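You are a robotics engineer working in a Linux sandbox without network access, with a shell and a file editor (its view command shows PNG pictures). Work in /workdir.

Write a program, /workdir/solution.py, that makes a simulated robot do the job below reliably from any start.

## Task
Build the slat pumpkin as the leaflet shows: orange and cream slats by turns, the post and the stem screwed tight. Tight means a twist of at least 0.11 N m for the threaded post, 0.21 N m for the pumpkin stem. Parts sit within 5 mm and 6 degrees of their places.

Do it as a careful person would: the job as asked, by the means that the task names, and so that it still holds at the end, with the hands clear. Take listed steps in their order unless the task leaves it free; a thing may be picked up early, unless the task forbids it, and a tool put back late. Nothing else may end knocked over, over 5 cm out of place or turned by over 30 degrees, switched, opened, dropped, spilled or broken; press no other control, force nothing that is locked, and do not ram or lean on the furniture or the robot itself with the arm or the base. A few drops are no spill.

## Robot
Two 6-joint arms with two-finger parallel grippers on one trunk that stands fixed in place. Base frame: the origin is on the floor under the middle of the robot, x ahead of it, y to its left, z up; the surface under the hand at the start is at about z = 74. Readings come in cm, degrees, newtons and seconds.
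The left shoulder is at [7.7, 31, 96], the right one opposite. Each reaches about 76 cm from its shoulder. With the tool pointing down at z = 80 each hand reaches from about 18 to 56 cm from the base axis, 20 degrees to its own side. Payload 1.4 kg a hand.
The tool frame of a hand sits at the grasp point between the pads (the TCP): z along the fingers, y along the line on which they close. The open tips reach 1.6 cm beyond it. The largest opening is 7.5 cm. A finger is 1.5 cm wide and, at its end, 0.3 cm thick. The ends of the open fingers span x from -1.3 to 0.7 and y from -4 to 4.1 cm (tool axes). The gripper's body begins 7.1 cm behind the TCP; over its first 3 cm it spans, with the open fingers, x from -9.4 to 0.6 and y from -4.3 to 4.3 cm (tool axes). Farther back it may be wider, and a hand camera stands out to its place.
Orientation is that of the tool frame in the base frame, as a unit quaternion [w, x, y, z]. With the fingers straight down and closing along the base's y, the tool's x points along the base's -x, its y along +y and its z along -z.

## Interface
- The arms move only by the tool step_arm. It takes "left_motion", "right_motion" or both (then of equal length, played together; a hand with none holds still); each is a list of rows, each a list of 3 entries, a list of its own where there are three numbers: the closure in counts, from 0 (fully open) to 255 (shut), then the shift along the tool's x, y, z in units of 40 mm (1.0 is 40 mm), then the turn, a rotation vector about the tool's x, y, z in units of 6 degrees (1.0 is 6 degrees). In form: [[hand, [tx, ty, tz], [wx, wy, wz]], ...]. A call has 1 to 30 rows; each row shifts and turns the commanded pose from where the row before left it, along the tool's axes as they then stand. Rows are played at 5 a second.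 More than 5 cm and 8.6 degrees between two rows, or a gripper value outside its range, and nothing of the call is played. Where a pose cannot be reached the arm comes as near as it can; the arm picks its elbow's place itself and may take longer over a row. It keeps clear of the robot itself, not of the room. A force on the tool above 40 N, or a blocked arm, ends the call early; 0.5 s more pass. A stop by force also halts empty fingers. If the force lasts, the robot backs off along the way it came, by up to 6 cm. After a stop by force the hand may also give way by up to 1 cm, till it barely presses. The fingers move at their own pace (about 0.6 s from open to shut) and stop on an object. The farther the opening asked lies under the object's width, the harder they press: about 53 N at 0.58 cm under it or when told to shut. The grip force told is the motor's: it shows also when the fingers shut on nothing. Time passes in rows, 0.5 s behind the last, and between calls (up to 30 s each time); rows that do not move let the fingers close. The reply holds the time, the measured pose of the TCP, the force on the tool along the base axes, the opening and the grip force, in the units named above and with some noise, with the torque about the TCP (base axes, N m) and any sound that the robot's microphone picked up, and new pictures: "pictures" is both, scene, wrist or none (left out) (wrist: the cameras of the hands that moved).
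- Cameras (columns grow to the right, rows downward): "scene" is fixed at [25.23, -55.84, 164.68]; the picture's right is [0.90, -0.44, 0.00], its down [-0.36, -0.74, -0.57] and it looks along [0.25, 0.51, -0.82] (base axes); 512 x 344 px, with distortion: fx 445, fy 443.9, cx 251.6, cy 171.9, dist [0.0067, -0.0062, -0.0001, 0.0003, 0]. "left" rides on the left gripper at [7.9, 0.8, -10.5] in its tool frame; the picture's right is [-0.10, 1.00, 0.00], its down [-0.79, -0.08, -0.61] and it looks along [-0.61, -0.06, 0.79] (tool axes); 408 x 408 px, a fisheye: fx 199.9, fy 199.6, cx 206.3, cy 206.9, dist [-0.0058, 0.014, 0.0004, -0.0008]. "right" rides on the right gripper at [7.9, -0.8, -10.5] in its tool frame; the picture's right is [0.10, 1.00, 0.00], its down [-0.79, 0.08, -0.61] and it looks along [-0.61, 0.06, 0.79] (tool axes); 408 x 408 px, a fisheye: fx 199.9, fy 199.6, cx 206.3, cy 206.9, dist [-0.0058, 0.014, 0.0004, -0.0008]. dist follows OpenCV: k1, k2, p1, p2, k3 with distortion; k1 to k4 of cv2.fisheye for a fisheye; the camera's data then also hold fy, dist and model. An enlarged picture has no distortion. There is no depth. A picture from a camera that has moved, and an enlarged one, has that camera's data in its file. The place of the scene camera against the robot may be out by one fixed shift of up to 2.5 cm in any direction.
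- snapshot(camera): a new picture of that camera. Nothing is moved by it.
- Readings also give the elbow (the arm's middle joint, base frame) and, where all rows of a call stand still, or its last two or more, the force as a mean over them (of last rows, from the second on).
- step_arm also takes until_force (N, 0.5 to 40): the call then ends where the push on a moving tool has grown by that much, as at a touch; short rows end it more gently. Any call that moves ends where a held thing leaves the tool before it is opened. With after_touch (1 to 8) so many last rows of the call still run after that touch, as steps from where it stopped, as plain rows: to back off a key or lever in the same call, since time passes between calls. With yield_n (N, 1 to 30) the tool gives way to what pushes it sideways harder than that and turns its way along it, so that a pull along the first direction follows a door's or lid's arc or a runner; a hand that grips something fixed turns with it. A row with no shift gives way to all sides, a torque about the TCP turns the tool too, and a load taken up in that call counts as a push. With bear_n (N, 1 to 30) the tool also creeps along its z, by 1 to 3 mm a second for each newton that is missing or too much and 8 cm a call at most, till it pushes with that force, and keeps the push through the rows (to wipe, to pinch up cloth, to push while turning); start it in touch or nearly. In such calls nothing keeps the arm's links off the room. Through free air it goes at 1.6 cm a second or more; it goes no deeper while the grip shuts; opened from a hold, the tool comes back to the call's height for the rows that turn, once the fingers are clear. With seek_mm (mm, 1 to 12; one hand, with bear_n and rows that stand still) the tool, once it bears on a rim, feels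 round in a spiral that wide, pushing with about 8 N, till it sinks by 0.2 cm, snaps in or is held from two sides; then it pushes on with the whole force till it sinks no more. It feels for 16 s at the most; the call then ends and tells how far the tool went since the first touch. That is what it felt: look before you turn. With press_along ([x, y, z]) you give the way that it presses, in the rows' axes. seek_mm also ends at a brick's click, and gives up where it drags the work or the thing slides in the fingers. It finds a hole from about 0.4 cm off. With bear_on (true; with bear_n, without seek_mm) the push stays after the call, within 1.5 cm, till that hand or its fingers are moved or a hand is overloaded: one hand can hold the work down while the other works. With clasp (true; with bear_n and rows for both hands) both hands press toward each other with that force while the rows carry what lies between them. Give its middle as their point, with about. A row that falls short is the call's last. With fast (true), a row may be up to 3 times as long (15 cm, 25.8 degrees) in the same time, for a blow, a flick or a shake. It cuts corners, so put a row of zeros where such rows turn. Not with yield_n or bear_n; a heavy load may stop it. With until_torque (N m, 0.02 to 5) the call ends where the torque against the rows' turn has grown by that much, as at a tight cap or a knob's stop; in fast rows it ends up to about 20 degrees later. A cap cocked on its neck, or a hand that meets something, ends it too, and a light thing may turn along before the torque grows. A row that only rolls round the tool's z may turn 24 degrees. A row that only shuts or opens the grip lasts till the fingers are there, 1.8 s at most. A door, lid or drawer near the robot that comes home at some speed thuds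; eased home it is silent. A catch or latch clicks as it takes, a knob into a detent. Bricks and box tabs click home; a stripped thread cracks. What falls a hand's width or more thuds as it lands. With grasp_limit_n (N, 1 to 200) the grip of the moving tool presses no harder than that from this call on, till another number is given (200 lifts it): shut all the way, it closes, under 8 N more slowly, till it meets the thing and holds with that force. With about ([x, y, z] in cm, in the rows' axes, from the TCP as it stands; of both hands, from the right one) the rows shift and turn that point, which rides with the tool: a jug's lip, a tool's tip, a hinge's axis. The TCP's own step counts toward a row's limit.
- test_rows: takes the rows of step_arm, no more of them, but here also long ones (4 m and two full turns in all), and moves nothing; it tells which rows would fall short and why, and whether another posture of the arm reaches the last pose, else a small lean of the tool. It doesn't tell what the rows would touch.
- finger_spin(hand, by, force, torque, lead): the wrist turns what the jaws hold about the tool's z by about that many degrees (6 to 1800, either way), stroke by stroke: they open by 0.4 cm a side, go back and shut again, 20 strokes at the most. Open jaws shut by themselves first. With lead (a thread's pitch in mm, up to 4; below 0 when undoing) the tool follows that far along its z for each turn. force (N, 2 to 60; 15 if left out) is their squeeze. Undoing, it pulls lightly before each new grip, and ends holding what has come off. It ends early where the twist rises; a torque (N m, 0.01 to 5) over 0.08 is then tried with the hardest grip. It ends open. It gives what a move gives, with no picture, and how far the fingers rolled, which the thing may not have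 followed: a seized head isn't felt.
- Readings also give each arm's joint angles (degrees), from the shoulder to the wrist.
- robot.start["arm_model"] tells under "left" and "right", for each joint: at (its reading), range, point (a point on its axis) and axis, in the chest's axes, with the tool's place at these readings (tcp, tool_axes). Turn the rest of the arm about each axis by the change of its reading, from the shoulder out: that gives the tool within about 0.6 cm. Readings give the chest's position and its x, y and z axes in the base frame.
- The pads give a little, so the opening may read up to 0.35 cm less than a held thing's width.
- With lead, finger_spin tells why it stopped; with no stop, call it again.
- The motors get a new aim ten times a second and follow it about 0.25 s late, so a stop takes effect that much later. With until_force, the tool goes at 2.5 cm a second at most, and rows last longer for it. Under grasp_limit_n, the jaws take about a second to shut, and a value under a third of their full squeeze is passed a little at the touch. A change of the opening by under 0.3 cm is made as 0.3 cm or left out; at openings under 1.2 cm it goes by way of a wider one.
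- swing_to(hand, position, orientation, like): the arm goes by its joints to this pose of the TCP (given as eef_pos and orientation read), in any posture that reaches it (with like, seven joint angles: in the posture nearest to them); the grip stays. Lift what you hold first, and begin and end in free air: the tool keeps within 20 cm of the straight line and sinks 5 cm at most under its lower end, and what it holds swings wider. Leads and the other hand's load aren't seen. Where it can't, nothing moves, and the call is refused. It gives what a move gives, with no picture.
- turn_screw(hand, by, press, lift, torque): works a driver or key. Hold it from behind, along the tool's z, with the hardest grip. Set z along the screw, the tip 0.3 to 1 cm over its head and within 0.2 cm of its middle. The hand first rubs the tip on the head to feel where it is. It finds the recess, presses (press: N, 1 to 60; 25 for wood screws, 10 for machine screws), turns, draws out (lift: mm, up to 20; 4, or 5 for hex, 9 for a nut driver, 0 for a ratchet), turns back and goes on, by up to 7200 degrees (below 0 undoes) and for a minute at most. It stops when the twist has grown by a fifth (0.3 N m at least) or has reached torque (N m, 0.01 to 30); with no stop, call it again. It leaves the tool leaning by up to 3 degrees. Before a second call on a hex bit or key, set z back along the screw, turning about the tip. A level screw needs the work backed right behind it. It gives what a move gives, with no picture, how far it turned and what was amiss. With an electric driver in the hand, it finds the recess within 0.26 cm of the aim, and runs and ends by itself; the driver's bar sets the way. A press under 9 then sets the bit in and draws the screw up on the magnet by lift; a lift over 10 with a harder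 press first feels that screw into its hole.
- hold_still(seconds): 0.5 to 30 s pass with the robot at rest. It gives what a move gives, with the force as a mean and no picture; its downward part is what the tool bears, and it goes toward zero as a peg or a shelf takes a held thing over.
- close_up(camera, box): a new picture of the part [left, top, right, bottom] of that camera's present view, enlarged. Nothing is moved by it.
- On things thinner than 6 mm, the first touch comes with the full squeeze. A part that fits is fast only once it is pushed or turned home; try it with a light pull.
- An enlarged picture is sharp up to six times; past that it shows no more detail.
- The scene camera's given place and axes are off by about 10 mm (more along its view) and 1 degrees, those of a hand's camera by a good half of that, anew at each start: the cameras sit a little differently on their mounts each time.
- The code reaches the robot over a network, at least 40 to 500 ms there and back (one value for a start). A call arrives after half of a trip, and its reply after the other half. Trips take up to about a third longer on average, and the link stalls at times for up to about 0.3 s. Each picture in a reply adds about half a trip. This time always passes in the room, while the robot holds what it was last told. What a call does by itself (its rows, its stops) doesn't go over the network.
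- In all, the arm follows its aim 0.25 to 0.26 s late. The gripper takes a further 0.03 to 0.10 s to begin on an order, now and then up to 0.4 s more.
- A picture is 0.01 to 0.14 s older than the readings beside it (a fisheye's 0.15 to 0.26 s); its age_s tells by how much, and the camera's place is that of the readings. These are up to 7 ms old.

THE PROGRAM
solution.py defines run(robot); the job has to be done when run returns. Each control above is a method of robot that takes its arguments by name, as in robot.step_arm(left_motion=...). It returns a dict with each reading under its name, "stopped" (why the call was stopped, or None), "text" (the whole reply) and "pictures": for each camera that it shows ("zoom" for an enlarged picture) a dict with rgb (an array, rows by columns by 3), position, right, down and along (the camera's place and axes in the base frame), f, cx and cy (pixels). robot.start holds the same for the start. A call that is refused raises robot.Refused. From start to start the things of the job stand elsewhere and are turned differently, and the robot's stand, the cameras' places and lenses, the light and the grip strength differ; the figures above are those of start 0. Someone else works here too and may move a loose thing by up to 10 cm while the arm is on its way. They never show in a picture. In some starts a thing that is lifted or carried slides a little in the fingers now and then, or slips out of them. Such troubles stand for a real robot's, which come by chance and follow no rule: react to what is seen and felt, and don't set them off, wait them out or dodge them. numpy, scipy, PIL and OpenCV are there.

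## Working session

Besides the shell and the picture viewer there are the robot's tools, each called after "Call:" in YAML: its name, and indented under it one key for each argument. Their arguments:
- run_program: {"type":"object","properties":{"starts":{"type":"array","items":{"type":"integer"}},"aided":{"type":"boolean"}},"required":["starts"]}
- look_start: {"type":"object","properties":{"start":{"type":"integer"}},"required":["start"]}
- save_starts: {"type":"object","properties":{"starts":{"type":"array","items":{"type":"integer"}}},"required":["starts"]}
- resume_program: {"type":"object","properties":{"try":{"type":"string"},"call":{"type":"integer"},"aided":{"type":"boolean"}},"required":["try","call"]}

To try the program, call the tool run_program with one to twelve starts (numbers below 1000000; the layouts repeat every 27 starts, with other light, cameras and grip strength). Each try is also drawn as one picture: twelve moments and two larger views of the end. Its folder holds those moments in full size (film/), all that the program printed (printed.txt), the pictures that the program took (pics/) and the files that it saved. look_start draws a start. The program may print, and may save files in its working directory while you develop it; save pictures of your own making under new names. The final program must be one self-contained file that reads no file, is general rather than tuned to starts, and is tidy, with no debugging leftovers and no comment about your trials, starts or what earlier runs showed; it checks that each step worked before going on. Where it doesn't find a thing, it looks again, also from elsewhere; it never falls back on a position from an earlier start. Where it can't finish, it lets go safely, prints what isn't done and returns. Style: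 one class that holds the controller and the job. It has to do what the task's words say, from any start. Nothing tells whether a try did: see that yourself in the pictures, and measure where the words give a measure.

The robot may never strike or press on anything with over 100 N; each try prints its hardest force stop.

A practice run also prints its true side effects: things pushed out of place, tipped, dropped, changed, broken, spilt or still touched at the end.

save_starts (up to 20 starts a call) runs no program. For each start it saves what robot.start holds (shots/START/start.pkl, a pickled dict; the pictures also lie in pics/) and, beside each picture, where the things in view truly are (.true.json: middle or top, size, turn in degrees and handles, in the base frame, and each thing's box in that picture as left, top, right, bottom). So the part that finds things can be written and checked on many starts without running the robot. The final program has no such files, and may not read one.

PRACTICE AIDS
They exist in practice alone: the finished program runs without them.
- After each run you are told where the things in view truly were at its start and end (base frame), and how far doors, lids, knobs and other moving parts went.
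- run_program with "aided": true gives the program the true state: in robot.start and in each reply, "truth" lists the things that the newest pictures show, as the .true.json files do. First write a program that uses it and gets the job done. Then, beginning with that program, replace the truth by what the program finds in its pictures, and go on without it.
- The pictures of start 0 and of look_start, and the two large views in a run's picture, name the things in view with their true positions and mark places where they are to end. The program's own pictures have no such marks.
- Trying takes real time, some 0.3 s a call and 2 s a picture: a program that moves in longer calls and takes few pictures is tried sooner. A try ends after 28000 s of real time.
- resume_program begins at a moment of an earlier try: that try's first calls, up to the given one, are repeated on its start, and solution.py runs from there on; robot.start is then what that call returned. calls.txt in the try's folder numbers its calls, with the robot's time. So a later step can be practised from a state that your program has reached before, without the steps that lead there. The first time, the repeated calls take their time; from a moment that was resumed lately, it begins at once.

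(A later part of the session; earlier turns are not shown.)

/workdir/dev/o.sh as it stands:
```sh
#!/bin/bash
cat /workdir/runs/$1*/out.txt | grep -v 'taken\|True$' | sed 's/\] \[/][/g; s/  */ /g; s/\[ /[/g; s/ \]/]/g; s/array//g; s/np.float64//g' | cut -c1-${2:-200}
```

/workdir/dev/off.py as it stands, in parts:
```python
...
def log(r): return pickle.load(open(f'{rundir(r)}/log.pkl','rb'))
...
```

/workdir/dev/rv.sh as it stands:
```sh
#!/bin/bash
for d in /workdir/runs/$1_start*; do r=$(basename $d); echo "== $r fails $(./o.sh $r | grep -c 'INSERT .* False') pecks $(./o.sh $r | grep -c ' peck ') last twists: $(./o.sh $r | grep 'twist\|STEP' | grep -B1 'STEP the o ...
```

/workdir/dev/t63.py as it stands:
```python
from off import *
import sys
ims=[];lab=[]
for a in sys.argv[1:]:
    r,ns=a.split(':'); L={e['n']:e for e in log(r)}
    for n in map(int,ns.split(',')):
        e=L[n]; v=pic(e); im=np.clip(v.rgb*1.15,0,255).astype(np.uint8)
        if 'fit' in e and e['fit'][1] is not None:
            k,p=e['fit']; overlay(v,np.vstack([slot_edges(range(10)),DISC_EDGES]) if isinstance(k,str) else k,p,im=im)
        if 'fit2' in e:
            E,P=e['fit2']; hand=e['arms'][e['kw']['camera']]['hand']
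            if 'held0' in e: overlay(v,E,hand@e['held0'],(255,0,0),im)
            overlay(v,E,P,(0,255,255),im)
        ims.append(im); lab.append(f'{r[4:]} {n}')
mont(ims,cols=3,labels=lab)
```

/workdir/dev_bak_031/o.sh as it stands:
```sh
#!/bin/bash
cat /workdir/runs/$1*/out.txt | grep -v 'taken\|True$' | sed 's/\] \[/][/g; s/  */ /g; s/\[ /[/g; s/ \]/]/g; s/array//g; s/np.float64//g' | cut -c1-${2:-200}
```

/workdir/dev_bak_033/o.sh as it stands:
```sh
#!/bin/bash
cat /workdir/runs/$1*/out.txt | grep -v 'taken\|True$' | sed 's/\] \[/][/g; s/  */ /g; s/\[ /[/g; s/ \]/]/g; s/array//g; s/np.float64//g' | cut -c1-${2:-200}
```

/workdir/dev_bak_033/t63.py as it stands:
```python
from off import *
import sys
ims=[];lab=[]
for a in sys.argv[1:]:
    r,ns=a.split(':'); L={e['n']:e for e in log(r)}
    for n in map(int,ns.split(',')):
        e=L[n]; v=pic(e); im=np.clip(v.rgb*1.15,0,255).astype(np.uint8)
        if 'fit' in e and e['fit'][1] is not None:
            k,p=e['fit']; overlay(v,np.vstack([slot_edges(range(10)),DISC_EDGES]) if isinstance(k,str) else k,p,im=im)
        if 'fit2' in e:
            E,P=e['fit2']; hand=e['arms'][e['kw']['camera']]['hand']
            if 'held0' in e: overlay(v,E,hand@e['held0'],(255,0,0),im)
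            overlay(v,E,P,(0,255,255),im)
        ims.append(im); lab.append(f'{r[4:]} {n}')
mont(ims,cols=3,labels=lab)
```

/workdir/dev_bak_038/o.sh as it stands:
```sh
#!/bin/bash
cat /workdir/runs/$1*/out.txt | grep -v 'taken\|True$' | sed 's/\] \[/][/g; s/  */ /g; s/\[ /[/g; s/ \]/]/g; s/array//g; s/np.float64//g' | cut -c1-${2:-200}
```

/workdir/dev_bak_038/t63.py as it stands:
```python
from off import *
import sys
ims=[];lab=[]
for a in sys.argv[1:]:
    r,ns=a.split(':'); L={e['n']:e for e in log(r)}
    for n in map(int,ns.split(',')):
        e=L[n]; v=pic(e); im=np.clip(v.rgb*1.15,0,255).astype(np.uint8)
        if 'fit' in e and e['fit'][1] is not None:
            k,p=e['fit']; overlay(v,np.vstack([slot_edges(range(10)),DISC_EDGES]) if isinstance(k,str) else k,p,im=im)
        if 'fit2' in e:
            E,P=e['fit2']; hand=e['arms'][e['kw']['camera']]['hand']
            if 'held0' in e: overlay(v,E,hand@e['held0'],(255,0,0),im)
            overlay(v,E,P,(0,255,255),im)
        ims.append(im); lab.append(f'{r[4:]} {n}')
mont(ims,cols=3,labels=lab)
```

Call:
run_program:
  starts: [454701,637114,940595,54024,826630,443367,94447,280236,203022,660568]

```text
start 454701: the program ran to its end; ended at 1283 s after 748 calls; force stops 0; side effects: none; picture: runs/047_start454701/film.png
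truly, at the start (base frame, cm): slotted disc middle [41.8, 12.5, 75.8], turned 95.0 degrees; orange pumpkin slat middle [50.5, 38.7, 81.7], turned 0.0 degrees; cream pumpkin slat middle [50.5, 34.6, 81.7], turned 0.0 degrees; orange pumpkin slat middle [50.5, -16.4, 81.7], turned 0.0 degrees; cream pumpkin slat middle [50.5, 26.4, 81.7], turned 0.0 degrees; orange pumpkin slat middle [50.5, 30.5, 81.7], turned 0.0 degrees; cream pumpkin slat middle [50.5, -12.3, 81.7], turned 0.0 degrees; orange pumpkin slat middle [50.5, 22.3, 81.7], turned 0.0 degrees; cream pumpkin slat middle [50.5, -28.7, 81.7], turned 0.0 degrees; orange pumpkin slat middle [50.5, -24.6, 81.7], turned 0.0 degrees; cream pumpkin slat middle [50.5, -20.5, 81.7], turned 0.0 degrees; leaf cap middle [65.7, -19.3, 75.1], turned 86.0 degrees; threaded post middle [62.5, 25.0, 82.2], turned -90.0 degrees; pumpkin stem middle [58.7, 15.9, 76.4], turned 67.0 degrees; cone pick middle [22.5, -61.5, 78.1], turned -90.0 degrees; bow tie joiner middle [45.5, 51.9, 75.6], turned -90.0 degrees
truly, at the end (base frame, cm): slotted disc middle [29.2, -1.0, 75.8], turned 145.0 degrees; orange pumpkin slat middle [33.6, -4.0, 82.2], turned -36.0 degrees; cream pumpkin slat middle [31.1, -5.9, 82.2], turned -72.0 degrees; orange pumpkin slat middle [33.4, 2.1, 82.1], turned 37.0 degrees; cream pumpkin slat middle [25.1, -4.1, 82.1], turned -144.0 degrees; orange pumpkin slat middle [28.0, -6.1, 82.2], turned -107.0 degrees; cream pumpkin slat middle [34.5, -0.9, 82.2], turned 1.0 degrees; orange pumpkin slat middle [24.0, -1.1, 82.1], turned -179.0 degrees; cream pumpkin slat middle [25.0, 2.0, 82.1], turned 144.0 degrees; orange pumpkin slat middle [27.5, 3.9, 82.1], turned 109.0 degrees; cream pumpkin slat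 middle [30.8, 4.0, 82.1], turned 72.0 degrees; leaf cap middle [28.9, -2.6, 90.6], turned 155.0 degrees; threaded post middle [29.2, -1.0, 84.1], turned -31.0 degrees; pumpkin stem middle [58.7, 15.9, 76.4], turned 67.0 degrees; cone pick middle [22.5, -61.5, 78.1], turned -90.0 degrees; rose pick middle [30.8, -61.4, 77.0], turned -90.0 degrees
EXC File "solution.py", line 1446, in bring
    arm = self.fetch(part, places)
  File "solution.py", line 1334, in fetch
    pose = self.find(part, places, attempt // 3)
  File "solution.py", line 1232, in find
    raise RuntimeError(f'the {part.name} was not found')
RuntimeError: the cap was not found

start 637114: the program ran to its end; ended at 1525 s after 848 calls; force stops 0; side effects: none; picture: runs/047_start637114/film.png
truly, at the start (base frame, cm): slotted disc middle [55.7, -1.5, 75.8], turned -104.0 degrees; orange pumpkin slat middle [50.5, 33.7, 81.7], turned 0.0 degrees; cream pumpkin slat middle [50.5, 29.6, 81.7], turned 0.0 degrees; orange pumpkin slat middle [50.5, -21.4, 81.7], turned 0.0 degrees; cream pumpkin slat middle [50.5, 21.4, 81.7], turned 0.0 degrees; orange pumpkin slat middle [50.5, 25.5, 81.7], turned 0.0 degrees; cream pumpkin slat middle [50.5, -17.3, 81.7], turned 0.0 degrees; orange pumpkin slat middle [50.5, 17.3, 81.7], turned 0.0 degrees; cream pumpkin slat middle [50.5, -33.7, 81.7], turned 0.0 degrees; orange pumpkin slat middle [50.5, -29.6, 81.7], turned 0.0 degrees; cream pumpkin slat middle [50.5, -25.5, 81.7], turned 0.0 degrees; leaf cap middle [64.0, -21.1, 75.1], turned -164.0 degrees; threaded post middle [62.5, 20.0, 82.2], turned -90.0 degrees; pumpkin stem middle [56.8, 12.2, 76.4], turned -54.0 degrees; cone pick middle [22.5, -66.5, 78.1], turned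 -90.0 degrees; rose pick middle [30.8, -66.4, 77.0], turned -90.0 degrees
truly, at the end (base frame, cm): slotted disc middle [28.8, 1.5, 75.8], turned 92.0 degrees; orange pumpkin slat middle [32.0, -2.7, 82.1], turned -52.0 degrees; cream pumpkin slat middle [23.9, -0.3, 82.1], turned -160.0 degrees; orange pumpkin slat middle [33.7, 3.2, 82.1], turned 20.0 degrees; cream pumpkin slat middle [25.6, 5.6, 82.1], turned 128.0 degrees; orange pumpkin slat middle [25.8, -2.9, 82.1], turned -124.0 degrees; cream pumpkin slat middle [29.0, -3.7, 82.1], turned -87.0 degrees; orange pumpkin slat middle [23.8, 2.9, 82.1], turned 164.0 degrees; cream pumpkin slat middle [31.7, 5.8, 82.1], turned 56.0 degrees; orange pumpkin slat middle [28.6, 6.7, 82.1], turned 92.0 degrees; cream pumpkin slat middle [33.8, 0.0, 82.1], turned -16.0 degrees; leaf cap middle [28.7, 1.4, 89.5], turned 162.0 degrees; threaded post middle [28.8, 1.5, 84.1], turned 119.0 degrees; pumpkin stem middle [28.8, 1.5, 93.0], turned -142.0 degrees; bow tie joiner middle [45.5, 46.9, 75.6], turned -90.0 degrees; bow tie joiner middle [45.5, 53.3, 75.6], turned -90.0 degrees
done

start 940595: the program ran to its end; ended at 1906 s after 909 calls; force stops 0; side effects: none; picture: runs/047_start940595/film.png
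truly, at the start (base frame, cm): slotted disc middle [46.8, 2.6, 75.8], turned 109.0 degrees; orange pumpkin slat middle [50.5, 38.7, 81.7], turned 0.0 degrees; cream pumpkin slat middle [50.5, 34.6, 81.7], turned 0.0 degrees; orange pumpkin slat middle [50.5, -16.4, 81.7], turned 0.0 degrees; cream pumpkin slat middle [50.5, 26.4, 81.7], turned 0.0 degrees; orange pumpkin slat middle [50.5, 30.5, 81.7], turned 0.0 degrees; cream pumpkin slat middle [50.5, -12.3, 81.7], turned 0.0 degrees; orange pumpkin slat middle [50.5, 22.3, 81.7], turned 0.0 degrees; cream pumpkin slat middle [50.5, -28.7, 81.7], turned 0.0 degrees; orange pumpkin slat middle [50.5, -24.6, 81.7], turned 0.0 degrees; cream pumpkin slat middle [50.5, -20.5, 81.7], turned 0.0 degrees; leaf cap middle [62.5, -19.3, 75.1], turned 118.0 degrees; threaded post middle [62.5, 25.0, 82.2], turned -90.0 degrees; pumpkin stem middle [60.5, 11.7, 76.4], turned -98.0 degrees; cone pick middle [22.5, -61.5, 78.1], turned -90.0 degrees; rose pick middle [30.8, -61.4, 77.0], turned -90.0 degrees
truly, at the end (base frame, cm): slotted disc middle [28.5, 1.1, 75.8], turned 59.0 degrees; orange pumpkin slat middle [25.8, -3.3, 82.1], turned -121.0 degrees; cream pumpkin slat middle [23.7, -0.9, 82.1], turned -157.0 degrees; orange pumpkin slat middle [31.9, -2.8, 82.1], turned -48.0 degrees; cream pumpkin slat middle [25.0, 5.0, 82.1], turned 132.0 degrees; orange pumpkin slat middle [23.4, 2.3, 82.1], turned 168.0 degrees; cream pumpkin slat middle [29.0, -4.0, 82.1], turned -84.0 degrees; orange pumpkin slat middle [28.0, 6.3, 82.1], turned 96.0 degrees; cream pumpkin slat middle [31.1, 5.6, 82.1], turned 60.0 degrees; orange pumpkin slat middle [33.3, 3.2, 82.1], turned 24.0 degrees; cream pumpkin slat middle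 [33.6, 0.0, 82.1], turned -12.0 degrees; leaf cap middle [28.6, 1.2, 89.5], turned 131.0 degrees; threaded post middle [28.5, 1.1, 84.1], turned -131.0 degrees; pumpkin stem middle [28.5, 1.1, 93.0], turned 180.0 degrees; cone pick middle [22.5, -61.5, 78.1], turned -90.0 degrees; rose pick middle [30.8, -61.4, 77.0], turned -90.0 degrees
done

start 54024: the program ran to its end; ended at 1484 s after 878 calls; force stops 0; side effects: none; picture: runs/047_start54024/film.png
truly, at the start (base frame, cm): slotted disc middle [42.0, 5.8, 75.8], turned -157.0 degrees; orange pumpkin slat middle [50.5, 38.7, 81.7], turned 0.0 degrees; cream pumpkin slat middle [50.5, 34.6, 81.7], turned 0.0 degrees; orange pumpkin slat middle [50.5, -16.4, 81.7], turned 0.0 degrees; cream pumpkin slat middle [50.5, 26.4, 81.7], turned 0.0 degrees; orange pumpkin slat middle [50.5, 30.5, 81.7], turned 0.0 degrees; cream pumpkin slat middle [50.5, -12.3, 81.7], turned 0.0 degrees; orange pumpkin slat middle [50.5, 22.3, 81.7], turned 0.0 degrees; cream pumpkin slat middle [50.5, -28.7, 81.7], turned 0.0 degrees; orange pumpkin slat middle [50.5, -24.6, 81.7], turned 0.0 degrees; cream pumpkin slat middle [50.5, -20.5, 81.7], turned 0.0 degrees; leaf cap middle [60.4, -12.3, 75.1], turned -85.0 degrees; threaded post middle [62.5, 25.0, 82.2], turned -90.0 degrees; pumpkin stem middle [56.0, 0.9, 76.4], turned 165.0 degrees; cone pick middle [22.5, -61.5, 78.1], turned -90.0 degrees; rose pick middle [30.8, -61.4, 77.0], turned -90.0 degrees
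truly, at the end (base frame, cm): slotted disc middle [28.7, 1.6, 75.8], turned 168.0 degrees; orange pumpkin slat middle [26.1, -3.0, 82.1], turned -119.0 degrees; cream pumpkin slat middle [23.9, -0.6, 82.1], turned -155.0 degrees; orange pumpkin slat middle [32.2, -2.3, 82.1], turned -47.0 degrees; cream pumpkin slat middle [25.1, 5.4, 82.1], turned 133.0 degrees; orange pumpkin slat middle [23.6, 2.6, 82.1], turned 169.0 degrees; cream pumpkin slat middle [29.3, -3.6, 82.1], turned -83.0 degrees; orange pumpkin slat middle [28.1, 6.7, 82.1], turned 97.0 degrees; cream pumpkin slat middle [31.2, 6.1, 82.1], turned 60.0 degrees; orange pumpkin slat middle [33.4, 3.7, 82.1], turned 25.0 degrees; cream pumpkin slat middle [33.8, 0.5, 82.1], turned -11.0 degrees; leaf cap middle [28.7, 1.6, 89.5], turned 167.0 degrees; threaded post middle [28.7, 1.6, 84.1], turned -114.0 degrees; pumpkin stem middle [28.7, 1.6, 93.0], turned 92.0 degrees; cone pick middle [22.5, -61.5, 78.1], turned -90.0 degrees; rose pick middle [30.8, -61.4, 77.0], turned -90.0 degrees
done

start 826630: the program ran to its end; ended at 1766 s after 862 calls; force stops 0; side effects: none; picture: runs/047_start826630/film.png
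truly, at the start (base frame, cm): slotted disc middle [59.1, -10.3, 75.8], turned 95.0 degrees; orange pumpkin slat middle [50.5, 28.7, 81.7], turned 0.0 degrees; cream pumpkin slat middle [50.5, 24.6, 81.7], turned 0.0 degrees; orange pumpkin slat middle [50.5, -26.4, 81.7], turned 0.0 degrees; cream pumpkin slat middle [50.5, 16.4, 81.7], turned 0.0 degrees; orange pumpkin slat middle [50.5, 20.5, 81.7], turned 0.0 degrees; cream pumpkin slat middle [50.5, -22.3, 81.7], turned 0.0 degrees; orange pumpkin slat middle [50.5, 12.3, 81.7], turned 0.0 degrees; cream pumpkin slat middle [50.5, -38.7, 81.7], turned 0.0 degrees; orange pumpkin slat middle [50.5, -34.6, 81.7], turned 0.0 degrees; cream pumpkin slat middle [50.5, -30.5, 81.7], turned 0.0 degrees; leaf cap middle [63.4, -26.9, 75.1], turned 152.0 degrees; threaded post middle [62.5, 15.0, 82.2], turned -90.0 degrees; pumpkin stem middle [65.0, 1.9, 76.4], turned -104.0 degrees; bow tie joiner middle [45.5, 41.9, 75.6], turned -90.0 degrees; bow tie joiner middle [45.5, 48.3, 75.6], turned -90.0 degrees
truly, at the end (base frame, cm): slotted disc middle [28.3, 0.8, 75.8], turned 99.0 degrees; orange pumpkin slat middle [31.9, -2.9, 82.1], turned -45.0 degrees; cream pumpkin slat middle [23.6, -1.5, 82.1], turned -153.0 degrees; orange pumpkin slat middle [32.9, 3.2, 82.1], turned 27.0 degrees; cream pumpkin slat middle [24.6, 4.5, 82.1], turned 135.0 degrees; orange pumpkin slat middle [25.9, -3.8, 82.1], turned -117.0 degrees; cream pumpkin slat middle [29.1, -4.3, 82.1], turned -81.0 degrees; orange pumpkin slat middle [23.1, 1.7, 82.1], turned 171.0 degrees; cream pumpkin slat middle [30.7, 5.5, 82.1], turned 62.0 degrees; orange pumpkin slat middle [27.5, 6.0, 82.1], turned 99.0 degrees; cream pumpkin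 slat middle [33.4, 0.0, 82.1], turned -9.0 degrees; leaf cap middle [28.3, 0.9, 89.5], turned 134.0 degrees; threaded post middle [28.3, 0.8, 84.1], turned -67.0 degrees; pumpkin stem middle [28.3, 0.8, 93.0], turned 178.0 degrees; bow tie joiner middle [45.5, 41.9, 75.6], turned -90.0 degrees; bow tie joiner middle [45.5, 48.3, 75.6], turned -90.0 degrees
done

start 443367: the program ran to its end; ended at 1515 s after 829 calls; force stops 0; side effects: none; picture: runs/047_start443367/film.png
truly, at the start (base frame, cm): slotted disc middle [55.1, 7.0, 75.8], turned -20.0 degrees; orange pumpkin slat middle [50.5, 38.7, 81.7], turned 0.0 degrees; cream pumpkin slat middle [50.5, 34.6, 81.7], turned 0.0 degrees; orange pumpkin slat middle [50.5, -16.4, 81.7], turned 0.0 degrees; cream pumpkin slat middle [50.5, 26.4, 81.7], turned 0.0 degrees; orange pumpkin slat middle [50.5, 30.5, 81.7], turned 0.0 degrees; cream pumpkin slat middle [50.5, -12.3, 81.7], turned 0.0 degrees; orange pumpkin slat middle [50.5, 22.3, 81.7], turned 0.0 degrees; cream pumpkin slat middle [50.5, -28.7, 81.7], turned 0.0 degrees; orange pumpkin slat middle [50.5, -24.6, 81.7], turned 0.0 degrees; cream pumpkin slat middle [50.5, -20.5, 81.7], turned 0.0 degrees; leaf cap middle [54.0, -35.3, 75.1], turned -166.0 degrees; threaded post middle [62.5, 25.0, 82.2], turned -90.0 degrees; pumpkin stem middle [68.1, 14.3, 76.4], turned -114.0 degrees; cone pick middle [22.5, -61.5, 78.1], turned -90.0 degrees; rose pick middle [30.8, -61.4, 77.0], turned -90.0 degrees
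truly, at the end (base frame, cm): slotted disc middle [28.7, 1.1, 75.8], turned 27.0 degrees; orange pumpkin slat middle [32.4, -2.5, 82.1], turned -45.0 degrees; cream pumpkin slat middle [24.1, -1.3, 82.1], turned -153.0 degrees; orange pumpkin slat middle [33.3, 3.5, 82.1], turned 27.0 degrees; cream pumpkin slat middle [25.0, 4.8, 82.1], turned 135.0 degrees; orange pumpkin slat middle [26.3, -3.5, 82.1], turned -117.0 degrees; cream pumpkin slat middle [29.5, -4.0, 82.1], turned -80.0 degrees; orange pumpkin slat middle [23.5, 1.9, 82.1], turned 171.0 degrees; cream pumpkin slat middle [31.1, 5.7, 82.1], turned 63.0 degrees; orange pumpkin slat middle [27.9, 6.2, 82.1], turned 99.0 degrees; cream pumpkin slat middle [33.8, 0.3, 82.1], turned -9.0 degrees; leaf cap middle [28.6, 1.1, 89.5], turned 135.0 degrees; threaded post middle [28.7, 1.1, 84.1], turned -37.0 degrees; pumpkin stem middle [28.7, 1.1, 93.0], turned 160.0 degrees; cone pick middle [22.5, -61.5, 78.1], turned -90.0 degrees; rose pick middle [30.8, -61.4, 77.0], turned -90.0 degrees
done

start 94447: the program ran to its end; ended at 1416 s after 851 calls; force stops 0; side effects: none; picture: runs/047_start94447/film.png
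truly, at the start (base frame, cm): slotted disc middle [57.4, 0.0, 75.8], turned 2.0 degrees; orange pumpkin slat middle [50.5, 33.7, 81.7], turned 0.0 degrees; cream pumpkin slat middle [50.5, 29.6, 81.7], turned 0.0 degrees; orange pumpkin slat middle [50.5, -21.4, 81.7], turned 0.0 degrees; cream pumpkin slat middle [50.5, 21.4, 81.7], turned 0.0 degrees; orange pumpkin slat middle [50.5, 25.5, 81.7], turned 0.0 degrees; cream pumpkin slat middle [50.5, -17.3, 81.7], turned 0.0 degrees; orange pumpkin slat middle [50.5, 17.3, 81.7], turned 0.0 degrees; cream pumpkin slat middle [50.5, -33.7, 81.7], turned 0.0 degrees; orange pumpkin slat middle [50.5, -29.6, 81.7], turned 0.0 degrees; cream pumpkin slat middle [50.5, -25.5, 81.7], turned 0.0 degrees; leaf cap middle [63.7, -14.1, 75.1], turned -9.0 degrees; threaded post middle [62.5, 20.0, 82.2], turned -90.0 degrees; pumpkin stem middle [69.3, 2.8, 76.4], turned -97.0 degrees; bow tie joiner middle [45.5, 46.9, 75.6], turned -90.0 degrees; bow tie joiner middle [45.5, 53.3, 75.6], turned -90.0 degrees
truly, at the end (base frame, cm): slotted disc middle [28.9, 1.2, 75.8], turned 24.0 degrees; orange pumpkin slat middle [32.4, -2.6, 82.1], turned -48.0 degrees; cream pumpkin slat middle [24.1, -0.9, 82.1], turned -156.0 degrees; orange pumpkin slat middle [33.6, 3.4, 82.1], turned 24.0 degrees; cream pumpkin slat middle [25.3, 5.1, 82.1], turned 133.0 degrees; orange pumpkin slat middle [26.3, -3.3, 82.1], turned -120.0 degrees; cream pumpkin slat middle [29.4, -3.9, 82.1], turned -83.0 degrees; orange pumpkin slat middle [23.8, 2.3, 82.1], turned 169.0 degrees; cream pumpkin slat middle [31.4, 5.8, 82.1], turned 60.0 degrees; orange pumpkin slat middle [28.3, 6.4, 82.1], turned 97.0 degrees; cream pumpkin slat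 middle [34.0, 0.2, 82.1], turned -11.0 degrees; leaf cap middle [28.9, 1.3, 89.5], turned -48.0 degrees; threaded post middle [28.9, 1.2, 84.1], turned -54.0 degrees; pumpkin stem middle [28.9, 1.2, 93.0], turned -177.0 degrees; bow tie joiner middle [45.5, 46.9, 75.6], turned -90.0 degrees; bow tie joiner middle [45.5, 53.3, 75.6], turned -90.0 degrees
done

start 280236: the program ran to its end; ended at 1641 s after 858 calls; force stops 0; side effects: none; picture: runs/047_start280236/film.png
truly, at the start (base frame, cm): slotted disc middle [49.1, -3.8, 75.8], turned -23.0 degrees; orange pumpkin slat middle [50.5, 28.7, 81.7], turned 0.0 degrees; cream pumpkin slat middle [50.5, 24.6, 81.7], turned 0.0 degrees; orange pumpkin slat middle [50.5, -26.4, 81.7], turned 0.0 degrees; cream pumpkin slat middle [50.5, 16.4, 81.7], turned 0.0 degrees; orange pumpkin slat middle [50.5, 20.5, 81.7], turned 0.0 degrees; cream pumpkin slat middle [50.5, -22.3, 81.7], turned 0.0 degrees; orange pumpkin slat middle [50.5, 12.3, 81.7], turned 0.0 degrees; cream pumpkin slat middle [50.5, -38.7, 81.7], turned 0.0 degrees; orange pumpkin slat middle [50.5, -34.6, 81.7], turned 0.0 degrees; cream pumpkin slat middle [50.5, -30.5, 81.7], turned 0.0 degrees; leaf cap middle [63.0, -24.6, 75.1], turned -63.0 degrees; threaded post middle [62.5, 15.0, 82.2], turned -90.0 degrees; pumpkin stem middle [65.1, -13.3, 76.4], turned -94.0 degrees; bow tie joiner middle [45.5, 41.9, 75.6], turned -90.0 degrees; cone pick middle [22.5, -71.5, 78.1], turned -90.0 degrees
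truly, at the end (base frame, cm): slotted disc middle [27.5, -0.3, 75.8], turned -9.0 degrees; orange pumpkin slat middle [31.2, -4.0, 82.1], turned -45.0 degrees; cream pumpkin slat middle [22.9, -2.7, 82.1], turned -152.0 degrees; orange pumpkin slat middle [32.2, 2.1, 82.1], turned 27.0 degrees; cream pumpkin slat middle [23.8, 3.4, 82.1], turned 135.0 degrees; orange pumpkin slat middle [25.2, -4.9, 82.1], turned -116.0 degrees; cream pumpkin slat middle [28.4, -5.4, 82.1], turned -80.0 degrees; orange pumpkin slat middle [22.4, 0.5, 82.1], turned 172.0 degrees; cream pumpkin slat middle [29.9, 4.4, 82.1], turned 63.0 degrees; orange pumpkin slat middle [26.7, 4.9, 82.1], turned 99.0 degrees; cream pumpkin slat middle [32.7, -1.1, 82.1], turned -8.0 degrees; leaf cap middle [27.5, -0.3, 89.5], turned -46.0 degrees; threaded post middle [27.5, -0.3, 84.1], turned -59.0 degrees; pumpkin stem middle [27.5, -0.3, 93.0], turned -108.0 degrees; bow tie joiner middle [45.5, 41.9, 75.6], turned -90.0 degrees; bow tie joiner middle [45.5, 48.3, 75.6], turned -90.0 degrees
done

start 203022: the program ran to its end; ended at 1633 s after 912 calls; force stops 0; side effects: none; picture: runs/047_start203022/film.png
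truly, at the start (base frame, cm): slotted disc middle [42.0, -5.7, 75.8], turned -83.0 degrees; orange pumpkin slat middle [50.5, 33.7, 81.7], turned 0.0 degrees; cream pumpkin slat middle [50.5, 29.6, 81.7], turned 0.0 degrees; orange pumpkin slat middle [50.5, -21.4, 81.7], turned 0.0 degrees; cream pumpkin slat middle [50.5, 21.4, 81.7], turned 0.0 degrees; orange pumpkin slat middle [50.5, 25.5, 81.7], turned 0.0 degrees; cream pumpkin slat middle [50.5, -17.3, 81.7], turned 0.0 degrees; orange pumpkin slat middle [50.5, 17.3, 81.7], turned 0.0 degrees; cream pumpkin slat middle [50.5, -33.7, 81.7], turned 0.0 degrees; orange pumpkin slat middle [50.5, -29.6, 81.7], turned 0.0 degrees; cream pumpkin slat middle [50.5, -25.5, 81.7], turned 0.0 degrees; leaf cap middle [56.9, -4.8, 75.1], turned 92.0 degrees; threaded post middle [62.5, 20.0, 82.2], turned -90.0 degrees; pumpkin stem middle [50.7, 8.2, 76.4], turned -65.0 degrees; bow tie joiner middle [45.5, 46.9, 75.6], turned -90.0 degrees; bow tie joiner middle [45.5, 53.3, 75.6], turned -90.0 degrees
truly, at the end (base frame, cm): slotted disc middle [28.7, 1.3, 75.8], turned 57.0 degrees; orange pumpkin slat middle [25.9, -3.1, 82.1], turned -123.0 degrees; cream pumpkin slat middle [23.8, -0.6, 82.1], turned -159.0 degrees; orange pumpkin slat middle [32.0, -2.8, 82.1], turned -51.0 degrees; cream pumpkin slat middle [25.4, 5.3, 82.1], turned 129.0 degrees; orange pumpkin slat middle [23.7, 2.6, 82.1], turned 165.0 degrees; cream pumpkin slat middle [29.0, -3.9, 82.1], turned -86.0 degrees; orange pumpkin slat middle [28.4, 6.5, 82.1], turned 93.0 degrees; cream pumpkin slat middle [31.5, 5.6, 82.1], turned 57.0 degrees; orange pumpkin slat middle [33.6, 3.1, 82.1], turned 21.0 degrees; cream pumpkin slat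 middle [33.8, -0.1, 82.1], turned -15.0 degrees; leaf cap middle [28.7, 1.3, 89.5], turned -17.0 degrees; threaded post middle [28.7, 1.3, 84.1], turned 62.0 degrees; pumpkin stem middle [28.7, 1.3, 93.0], turned -142.0 degrees; bow tie joiner middle [45.5, 46.9, 75.6], turned -90.0 degrees; bow tie joiner middle [45.5, 53.3, 75.6], turned -90.0 degrees
done

start 660568: the program ran to its end; ended at 1452 s after 888 calls; force stops 0; side effects: none; picture: runs/047_start660568/film.png
truly, at the start (base frame, cm): slotted disc middle [50.9, -5.5, 75.8], turned -77.0 degrees; orange pumpkin slat middle [50.5, 28.7, 81.7], turned 0.0 degrees; cream pumpkin slat middle [50.5, 24.6, 81.7], turned 0.0 degrees; orange pumpkin slat middle [50.5, -26.4, 81.7], turned 0.0 degrees; cream pumpkin slat middle [50.5, 16.4, 81.7], turned 0.0 degrees; orange pumpkin slat middle [50.5, 20.5, 81.7], turned 0.0 degrees; cream pumpkin slat middle [50.5, -22.3, 81.7], turned 0.0 degrees; orange pumpkin slat middle [50.5, 12.3, 81.7], turned 0.0 degrees; cream pumpkin slat middle [50.5, -38.7, 81.7], turned 0.0 degrees; orange pumpkin slat middle [50.5, -34.6, 81.7], turned 0.0 degrees; cream pumpkin slat middle [50.5, -30.5, 81.7], turned 0.0 degrees; leaf cap middle [67.6, -6.2, 75.1], turned -89.0 degrees; threaded post middle [62.5, 15.0, 82.2], turned -90.0 degrees; pumpkin stem middle [65.1, 4.7, 76.4], turned -45.0 degrees; bow tie joiner middle [45.5, 41.9, 75.6], turned -90.0 degrees; bow tie joiner middle [45.5, 48.3, 75.6], turned -90.0 degrees
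truly, at the end (base frame, cm): slotted disc middle [28.4, 0.8, 75.8], turned -138.0 degrees; orange pumpkin slat middle [32.3, 4.3, 82.1], turned 42.0 degrees; cream pumpkin slat middle [33.6, 1.4, 82.1], turned 6.0 degrees; orange pumpkin slat middle [26.3, 5.5, 82.1], turned 115.0 degrees; cream pumpkin slat middle [30.6, -3.9, 82.1], turned -65.0 degrees; orange pumpkin slat middle [32.9, -1.8, 82.1], turned -30.0 degrees; cream pumpkin slat middle [29.5, 5.9, 82.1], turned 78.0 degrees; orange pumpkin slat middle [27.4, -4.3, 82.1], turned -102.0 degrees; cream pumpkin slat middle [24.6, -2.7, 82.1], turned -138.0 degrees; orange pumpkin slat middle [23.2, 0.3, 82.1], turned -174.0 degrees; cream pumpkin slat middle [23.9, 3.4, 82.1], turned 150.0 degrees; leaf cap middle [28.5, 0.8, 89.5], turned -30.0 degrees; threaded post middle [28.4, 0.8, 84.1], turned -132.0 degrees; pumpkin stem middle [28.4, 0.8, 93.0], turned 47.0 degrees; bow tie joiner middle [45.5, 41.9, 75.6], turned -90.0 degrees; bow tie joiner middle [45.5, 48.3, 75.6], turned -90.0 degrees
done
```

```bash
cd /workdir/dev; ./rv.sh 047; ./o.sh 047_start454701 170 | sed -n '/STEP the leaf/,$p' | head -60
```

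```text
== 047_start203022 fails 2 pecks 3 last twists: 1.6 [0.24 0.26 0.37][28.78 / 2.6 [0.44 0.4 0.46][28.83 n 20
[25 41] DRAG False [41.92 -5.34 76.4]
== 047_start280236 fails 1 pecks 3 last twists: 1.6 [0.25 0.21 0.25][28.94 / 2.6 [0.45 0.51 0.36][27.66 n 19
[651 1208] part stem None
== 047_start443367 fails 0 pecks 3 last twists: 1.6 [0.27 0.24 0.26][29.1 / 2.6 [0.55 0.45 0.48][28.53 n 19
== 047_start454701 fails 1 pecks 3 last twists: 1.6 [0.26 0.3 0.26][28.74 / 1.6 [0.26 0.3 0.26][28.74 n 9
[696 1191] > stopped in row 4 (right hand): the held thing left the tool; the commanded pose is now the measured one
slid(0.72 -0.95 -5.0) 
== 047_start54024 fails 1 pecks 3 last twists: 1.6 [0.27 0.29 0.26][28.49 / 2.6 [0.46 0.38 0.54][28.81 n 19
[660 1070] part cap None
[662 1073] part cap None
[662 1073] GRIP cap right 72 32 7.5 False
== 047_start637114 fails 0 pecks 9 last twists: 1.6 [0.22 0.33 0.28][28.76 / 2.6 [0.44 0.42 0.45][28.81 n 20
== 047_start660568 fails 1 pecks 5 last twists: 1.6 [0.25 0.28 0.38][28.88 / 1.6 [0.32 0.41 0.34][28.55 n 19
slid(1.38 -0.49 -8.0) slid(1.33 -0.53 -7.4) 
== 047_start826630 fails 0 pecks 3 last twists: 1.6 [0.25 0.3 0.31][28.86 / 2.6 [0.41 0.44 0.45][28.47 n 19
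[24 50] > right hand out of reach, approached as far as the arm can: row 2 (row 2: the arm would meet the robot's body; short by 0
== 047_start940595 fails 3 pecks 4 last twists: 1.6 [0.23 0.25 0.28][29. / 2.6 [0.51 0.41 0.44][28.58 n 19
== 047_start94447 fails 0 pecks 3 last twists: 1.6 [0.24 0.28 0.4][28.82 / 2.6 [0.43 0.44 0.45][28.87 n 19
[24 41] > right hand out of reach, approached as far as the arm can: row 28 (row 28: the arm would meet the robot's body; short by
[643 1035] part cap None
[645 1038] part cap None
[645 1038] GRIP cap right -5 30 7.46 False
[660 1117] STEP the leaf cap
[663 1121] part stem (([58.83, 16.47, 73.77]), ([0.28, -0.4 , 43.62]))
[667 1128] part cap (([65.51, -20.28, 73.52]), ([0.04, 0.47, 85.16]))
[667 1128] PULL [65.51 -20.28 73.52] 85 right 9.3 42.0 [3.8 0.6 0.] 9.3 0.0
[670 1137] part cap (([65.59, -19.79, 73.62]), ([0.1 , 0.3 , 84.75]))
[672 1144] settle [-0. -0.08 -0.03][-0. -0.08 -0.03] pitch 42
[678 1154] part cap (([60.88, -20.97, 73.59]), ([0.09, 0.35, 87.2]))
[681 1164] part cap (([60.79, -20.63, 73.6]), ([0.07, 0.4 , 87.24]))
[685 1172] settle [0.08 -0.1 0.3][-0.01 -0.18 0.03] pitch 32
[688 1177] GRIP cap right 64 32 5.15 [-0.16 0. 0.13]
[692 1184] top (([29.31, -1.15, 91.83]), ([-0.07, 0.38, -0.11]))
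[692 1184] held cap True [0. 0.02 -1.53][-0.75 0.74 3.04]
[692 1184] mate miss [0.25 -0.01 2.6] mid [0.24 0.01] lean [-0.14 1.21]
[694 1187] top (([29.3 , -1.09, 91.79]), ([-0.11, 0.37, -0.03]))
[694 1187] held cap True [0.03 -0.02 -0.02][-0.72 -0.02 0.27]
[694 1187] mate miss [-0.08 -0.11 1.88] mid [-0.09 -0.1] lean [-0.44 0.81]
[696 1191] > stopped in row 4 (right hand): the held thing left the tool; the commanded pose is now the measured one
[697 1193] peck [29.27 -0.96 91.01] aimed [29.29 -1.09 90.79]
[697 1193] held cap False [0. 0. 0.][0. 0. 0.]
[748 1283] Traceback (most recent call last):
 File "solution.py", line 1834, in devrun
 try: f(d)
 ~^^^
 File "solution.py", line 1839, in job
 d.say('STEP',name); d.keep(); step()
 ~~~~^^
 File "solution.py", line 1488, in fit_cap
 arm = self.bring(CAP, CAP_PLACES, self.set_cap)
 File "solution.py", line 1446, in bring
 arm = self.fetch(part, places)
 File "solution.py", line 1334, in fetch
 pose = self.find(part, places, attempt // 3)
 File "solution.py", line 1232, in find
 raise RuntimeError(f'the {part.name} was not found')
RuntimeError: the cap was not found
```

```bash
cd /workdir/dev; python3 - <<'E'
from off import *
L=log('047_start454701')
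for e in L:
    if 684<=e['n']<=703:
        r=e['reply']; print(e['n'],e['control'],r.get('time'),r.get('right_width'),r.get('right_finger_force'),e['arms']['right']['hand'][:3,3],r.get('right_force'))
E
python3 t63.py 047_start454701:681,692,694,697; ls ../runs/047_start454701/film
```

```text
684 step_arm 1170.6 7.49 0.0 [ 60.88 -20.72  76.1 ] [0.1, -0.7, 1.0]
685 step_arm 1172.0 7.49 0.2 [ 60.8  -20.8   75.83] [-2.9, 0.3, 0.7]
686 step_arm 1173.6 5.26 51.0 [ 60.82 -20.87  75.82] [-0.7, -0.1, 1.5]
687 step_arm 1174.7 5.26 50.6 [ 60.82 -20.87  75.82] [-0.4, -0.2, 0.8]
688 step_arm 1177.3 5.15 51.3 [ 60.65 -20.84  78.88] [-0.3, 0.3, -1.8]
689 step_arm 1179.9 5.15 50.3 [ 51.85 -22.17  98.56] [1.6, 0.5, -3.1]
690 step_arm 1182.5 5.11 50.7 [29.61 -1.22 98.73] [4.6, 4.1, 2.4]
691 step_arm 1183.8 5.11 50.0 [29.46 -1.31 97.18] [2.3, 1.2, 0.5]
692 close_up None None None [29.46 -1.31 97.18] None
693 step_arm 1187.0 5.11 49.8 [29.12 -1.41 96.44] [2.4, 3.4, 1.2]
694 close_up None None None [29.12 -1.41 96.44] None
695 step_arm 1189.7 5.11 48.9 [29.14 -1.28 95.81] [-0.3, 3.5, 2.2]
696 step_arm 1191.0 0.0 0.1 [29.23 -1.22 94.76] [-1.0, 0.4, 1.8]
697 hold_still 1193.2 0.0 26.2 [29.21 -1.21 94.79] [-0.5, 0.0, 0.2]
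698 step_arm 1194.5 0.0 26.4 [29.22 -1.22 94.79] [-0.5, 0.4, 0.2]
699 step_arm 1196.0 7.49 0.1 [29.19 -1.19 94.79] [0.4, 1.5, 0.7]
700 step_arm 1197.2 7.49 0.1 [29.2  -1.19 94.79] [-0.6, -0.5, -0.2]
701 step_arm 1198.2 7.49 0.0 [29.26 -1.4  98.93] [0.3, -1.3, -2.8]
702 step_arm 1201.2 7.49 0.1 [ 44.83 -25.26 102.77] [-3.6, 0.1, -2.4]
703 close_up None None None [ 44.83 -25.26 102.77] None
00_0s.png
01_40s.png
02_89s.png
03_134s.png
04_195s.png
05_303s.png
06_431s.png
07_655s.png
08_768s.png
09_899s.png
10_1110s.png
11_1283s.pngTraceback (most recent call last):
  File "/workdir/dev/t63.py", line 7, in <module>
    e=L[n]; v=pic(e); im=np.clip(v.rgb*1.15,0,255).astype(np.uint8)
              ~~~^^^
  File "/workdir/dev/off.py", line 10, in pic
    c,p=list(e['pics'].items())[0]; p=dict(p,rgb=cv2.imdecode(np.frombuffer(p['rgb'],np.uint8),1)); cam=e['kw'].get('camera',c)
        ~~~~~~~~~~~~~~~~~~~~~~~^^^
IndexError: list index out of range
```

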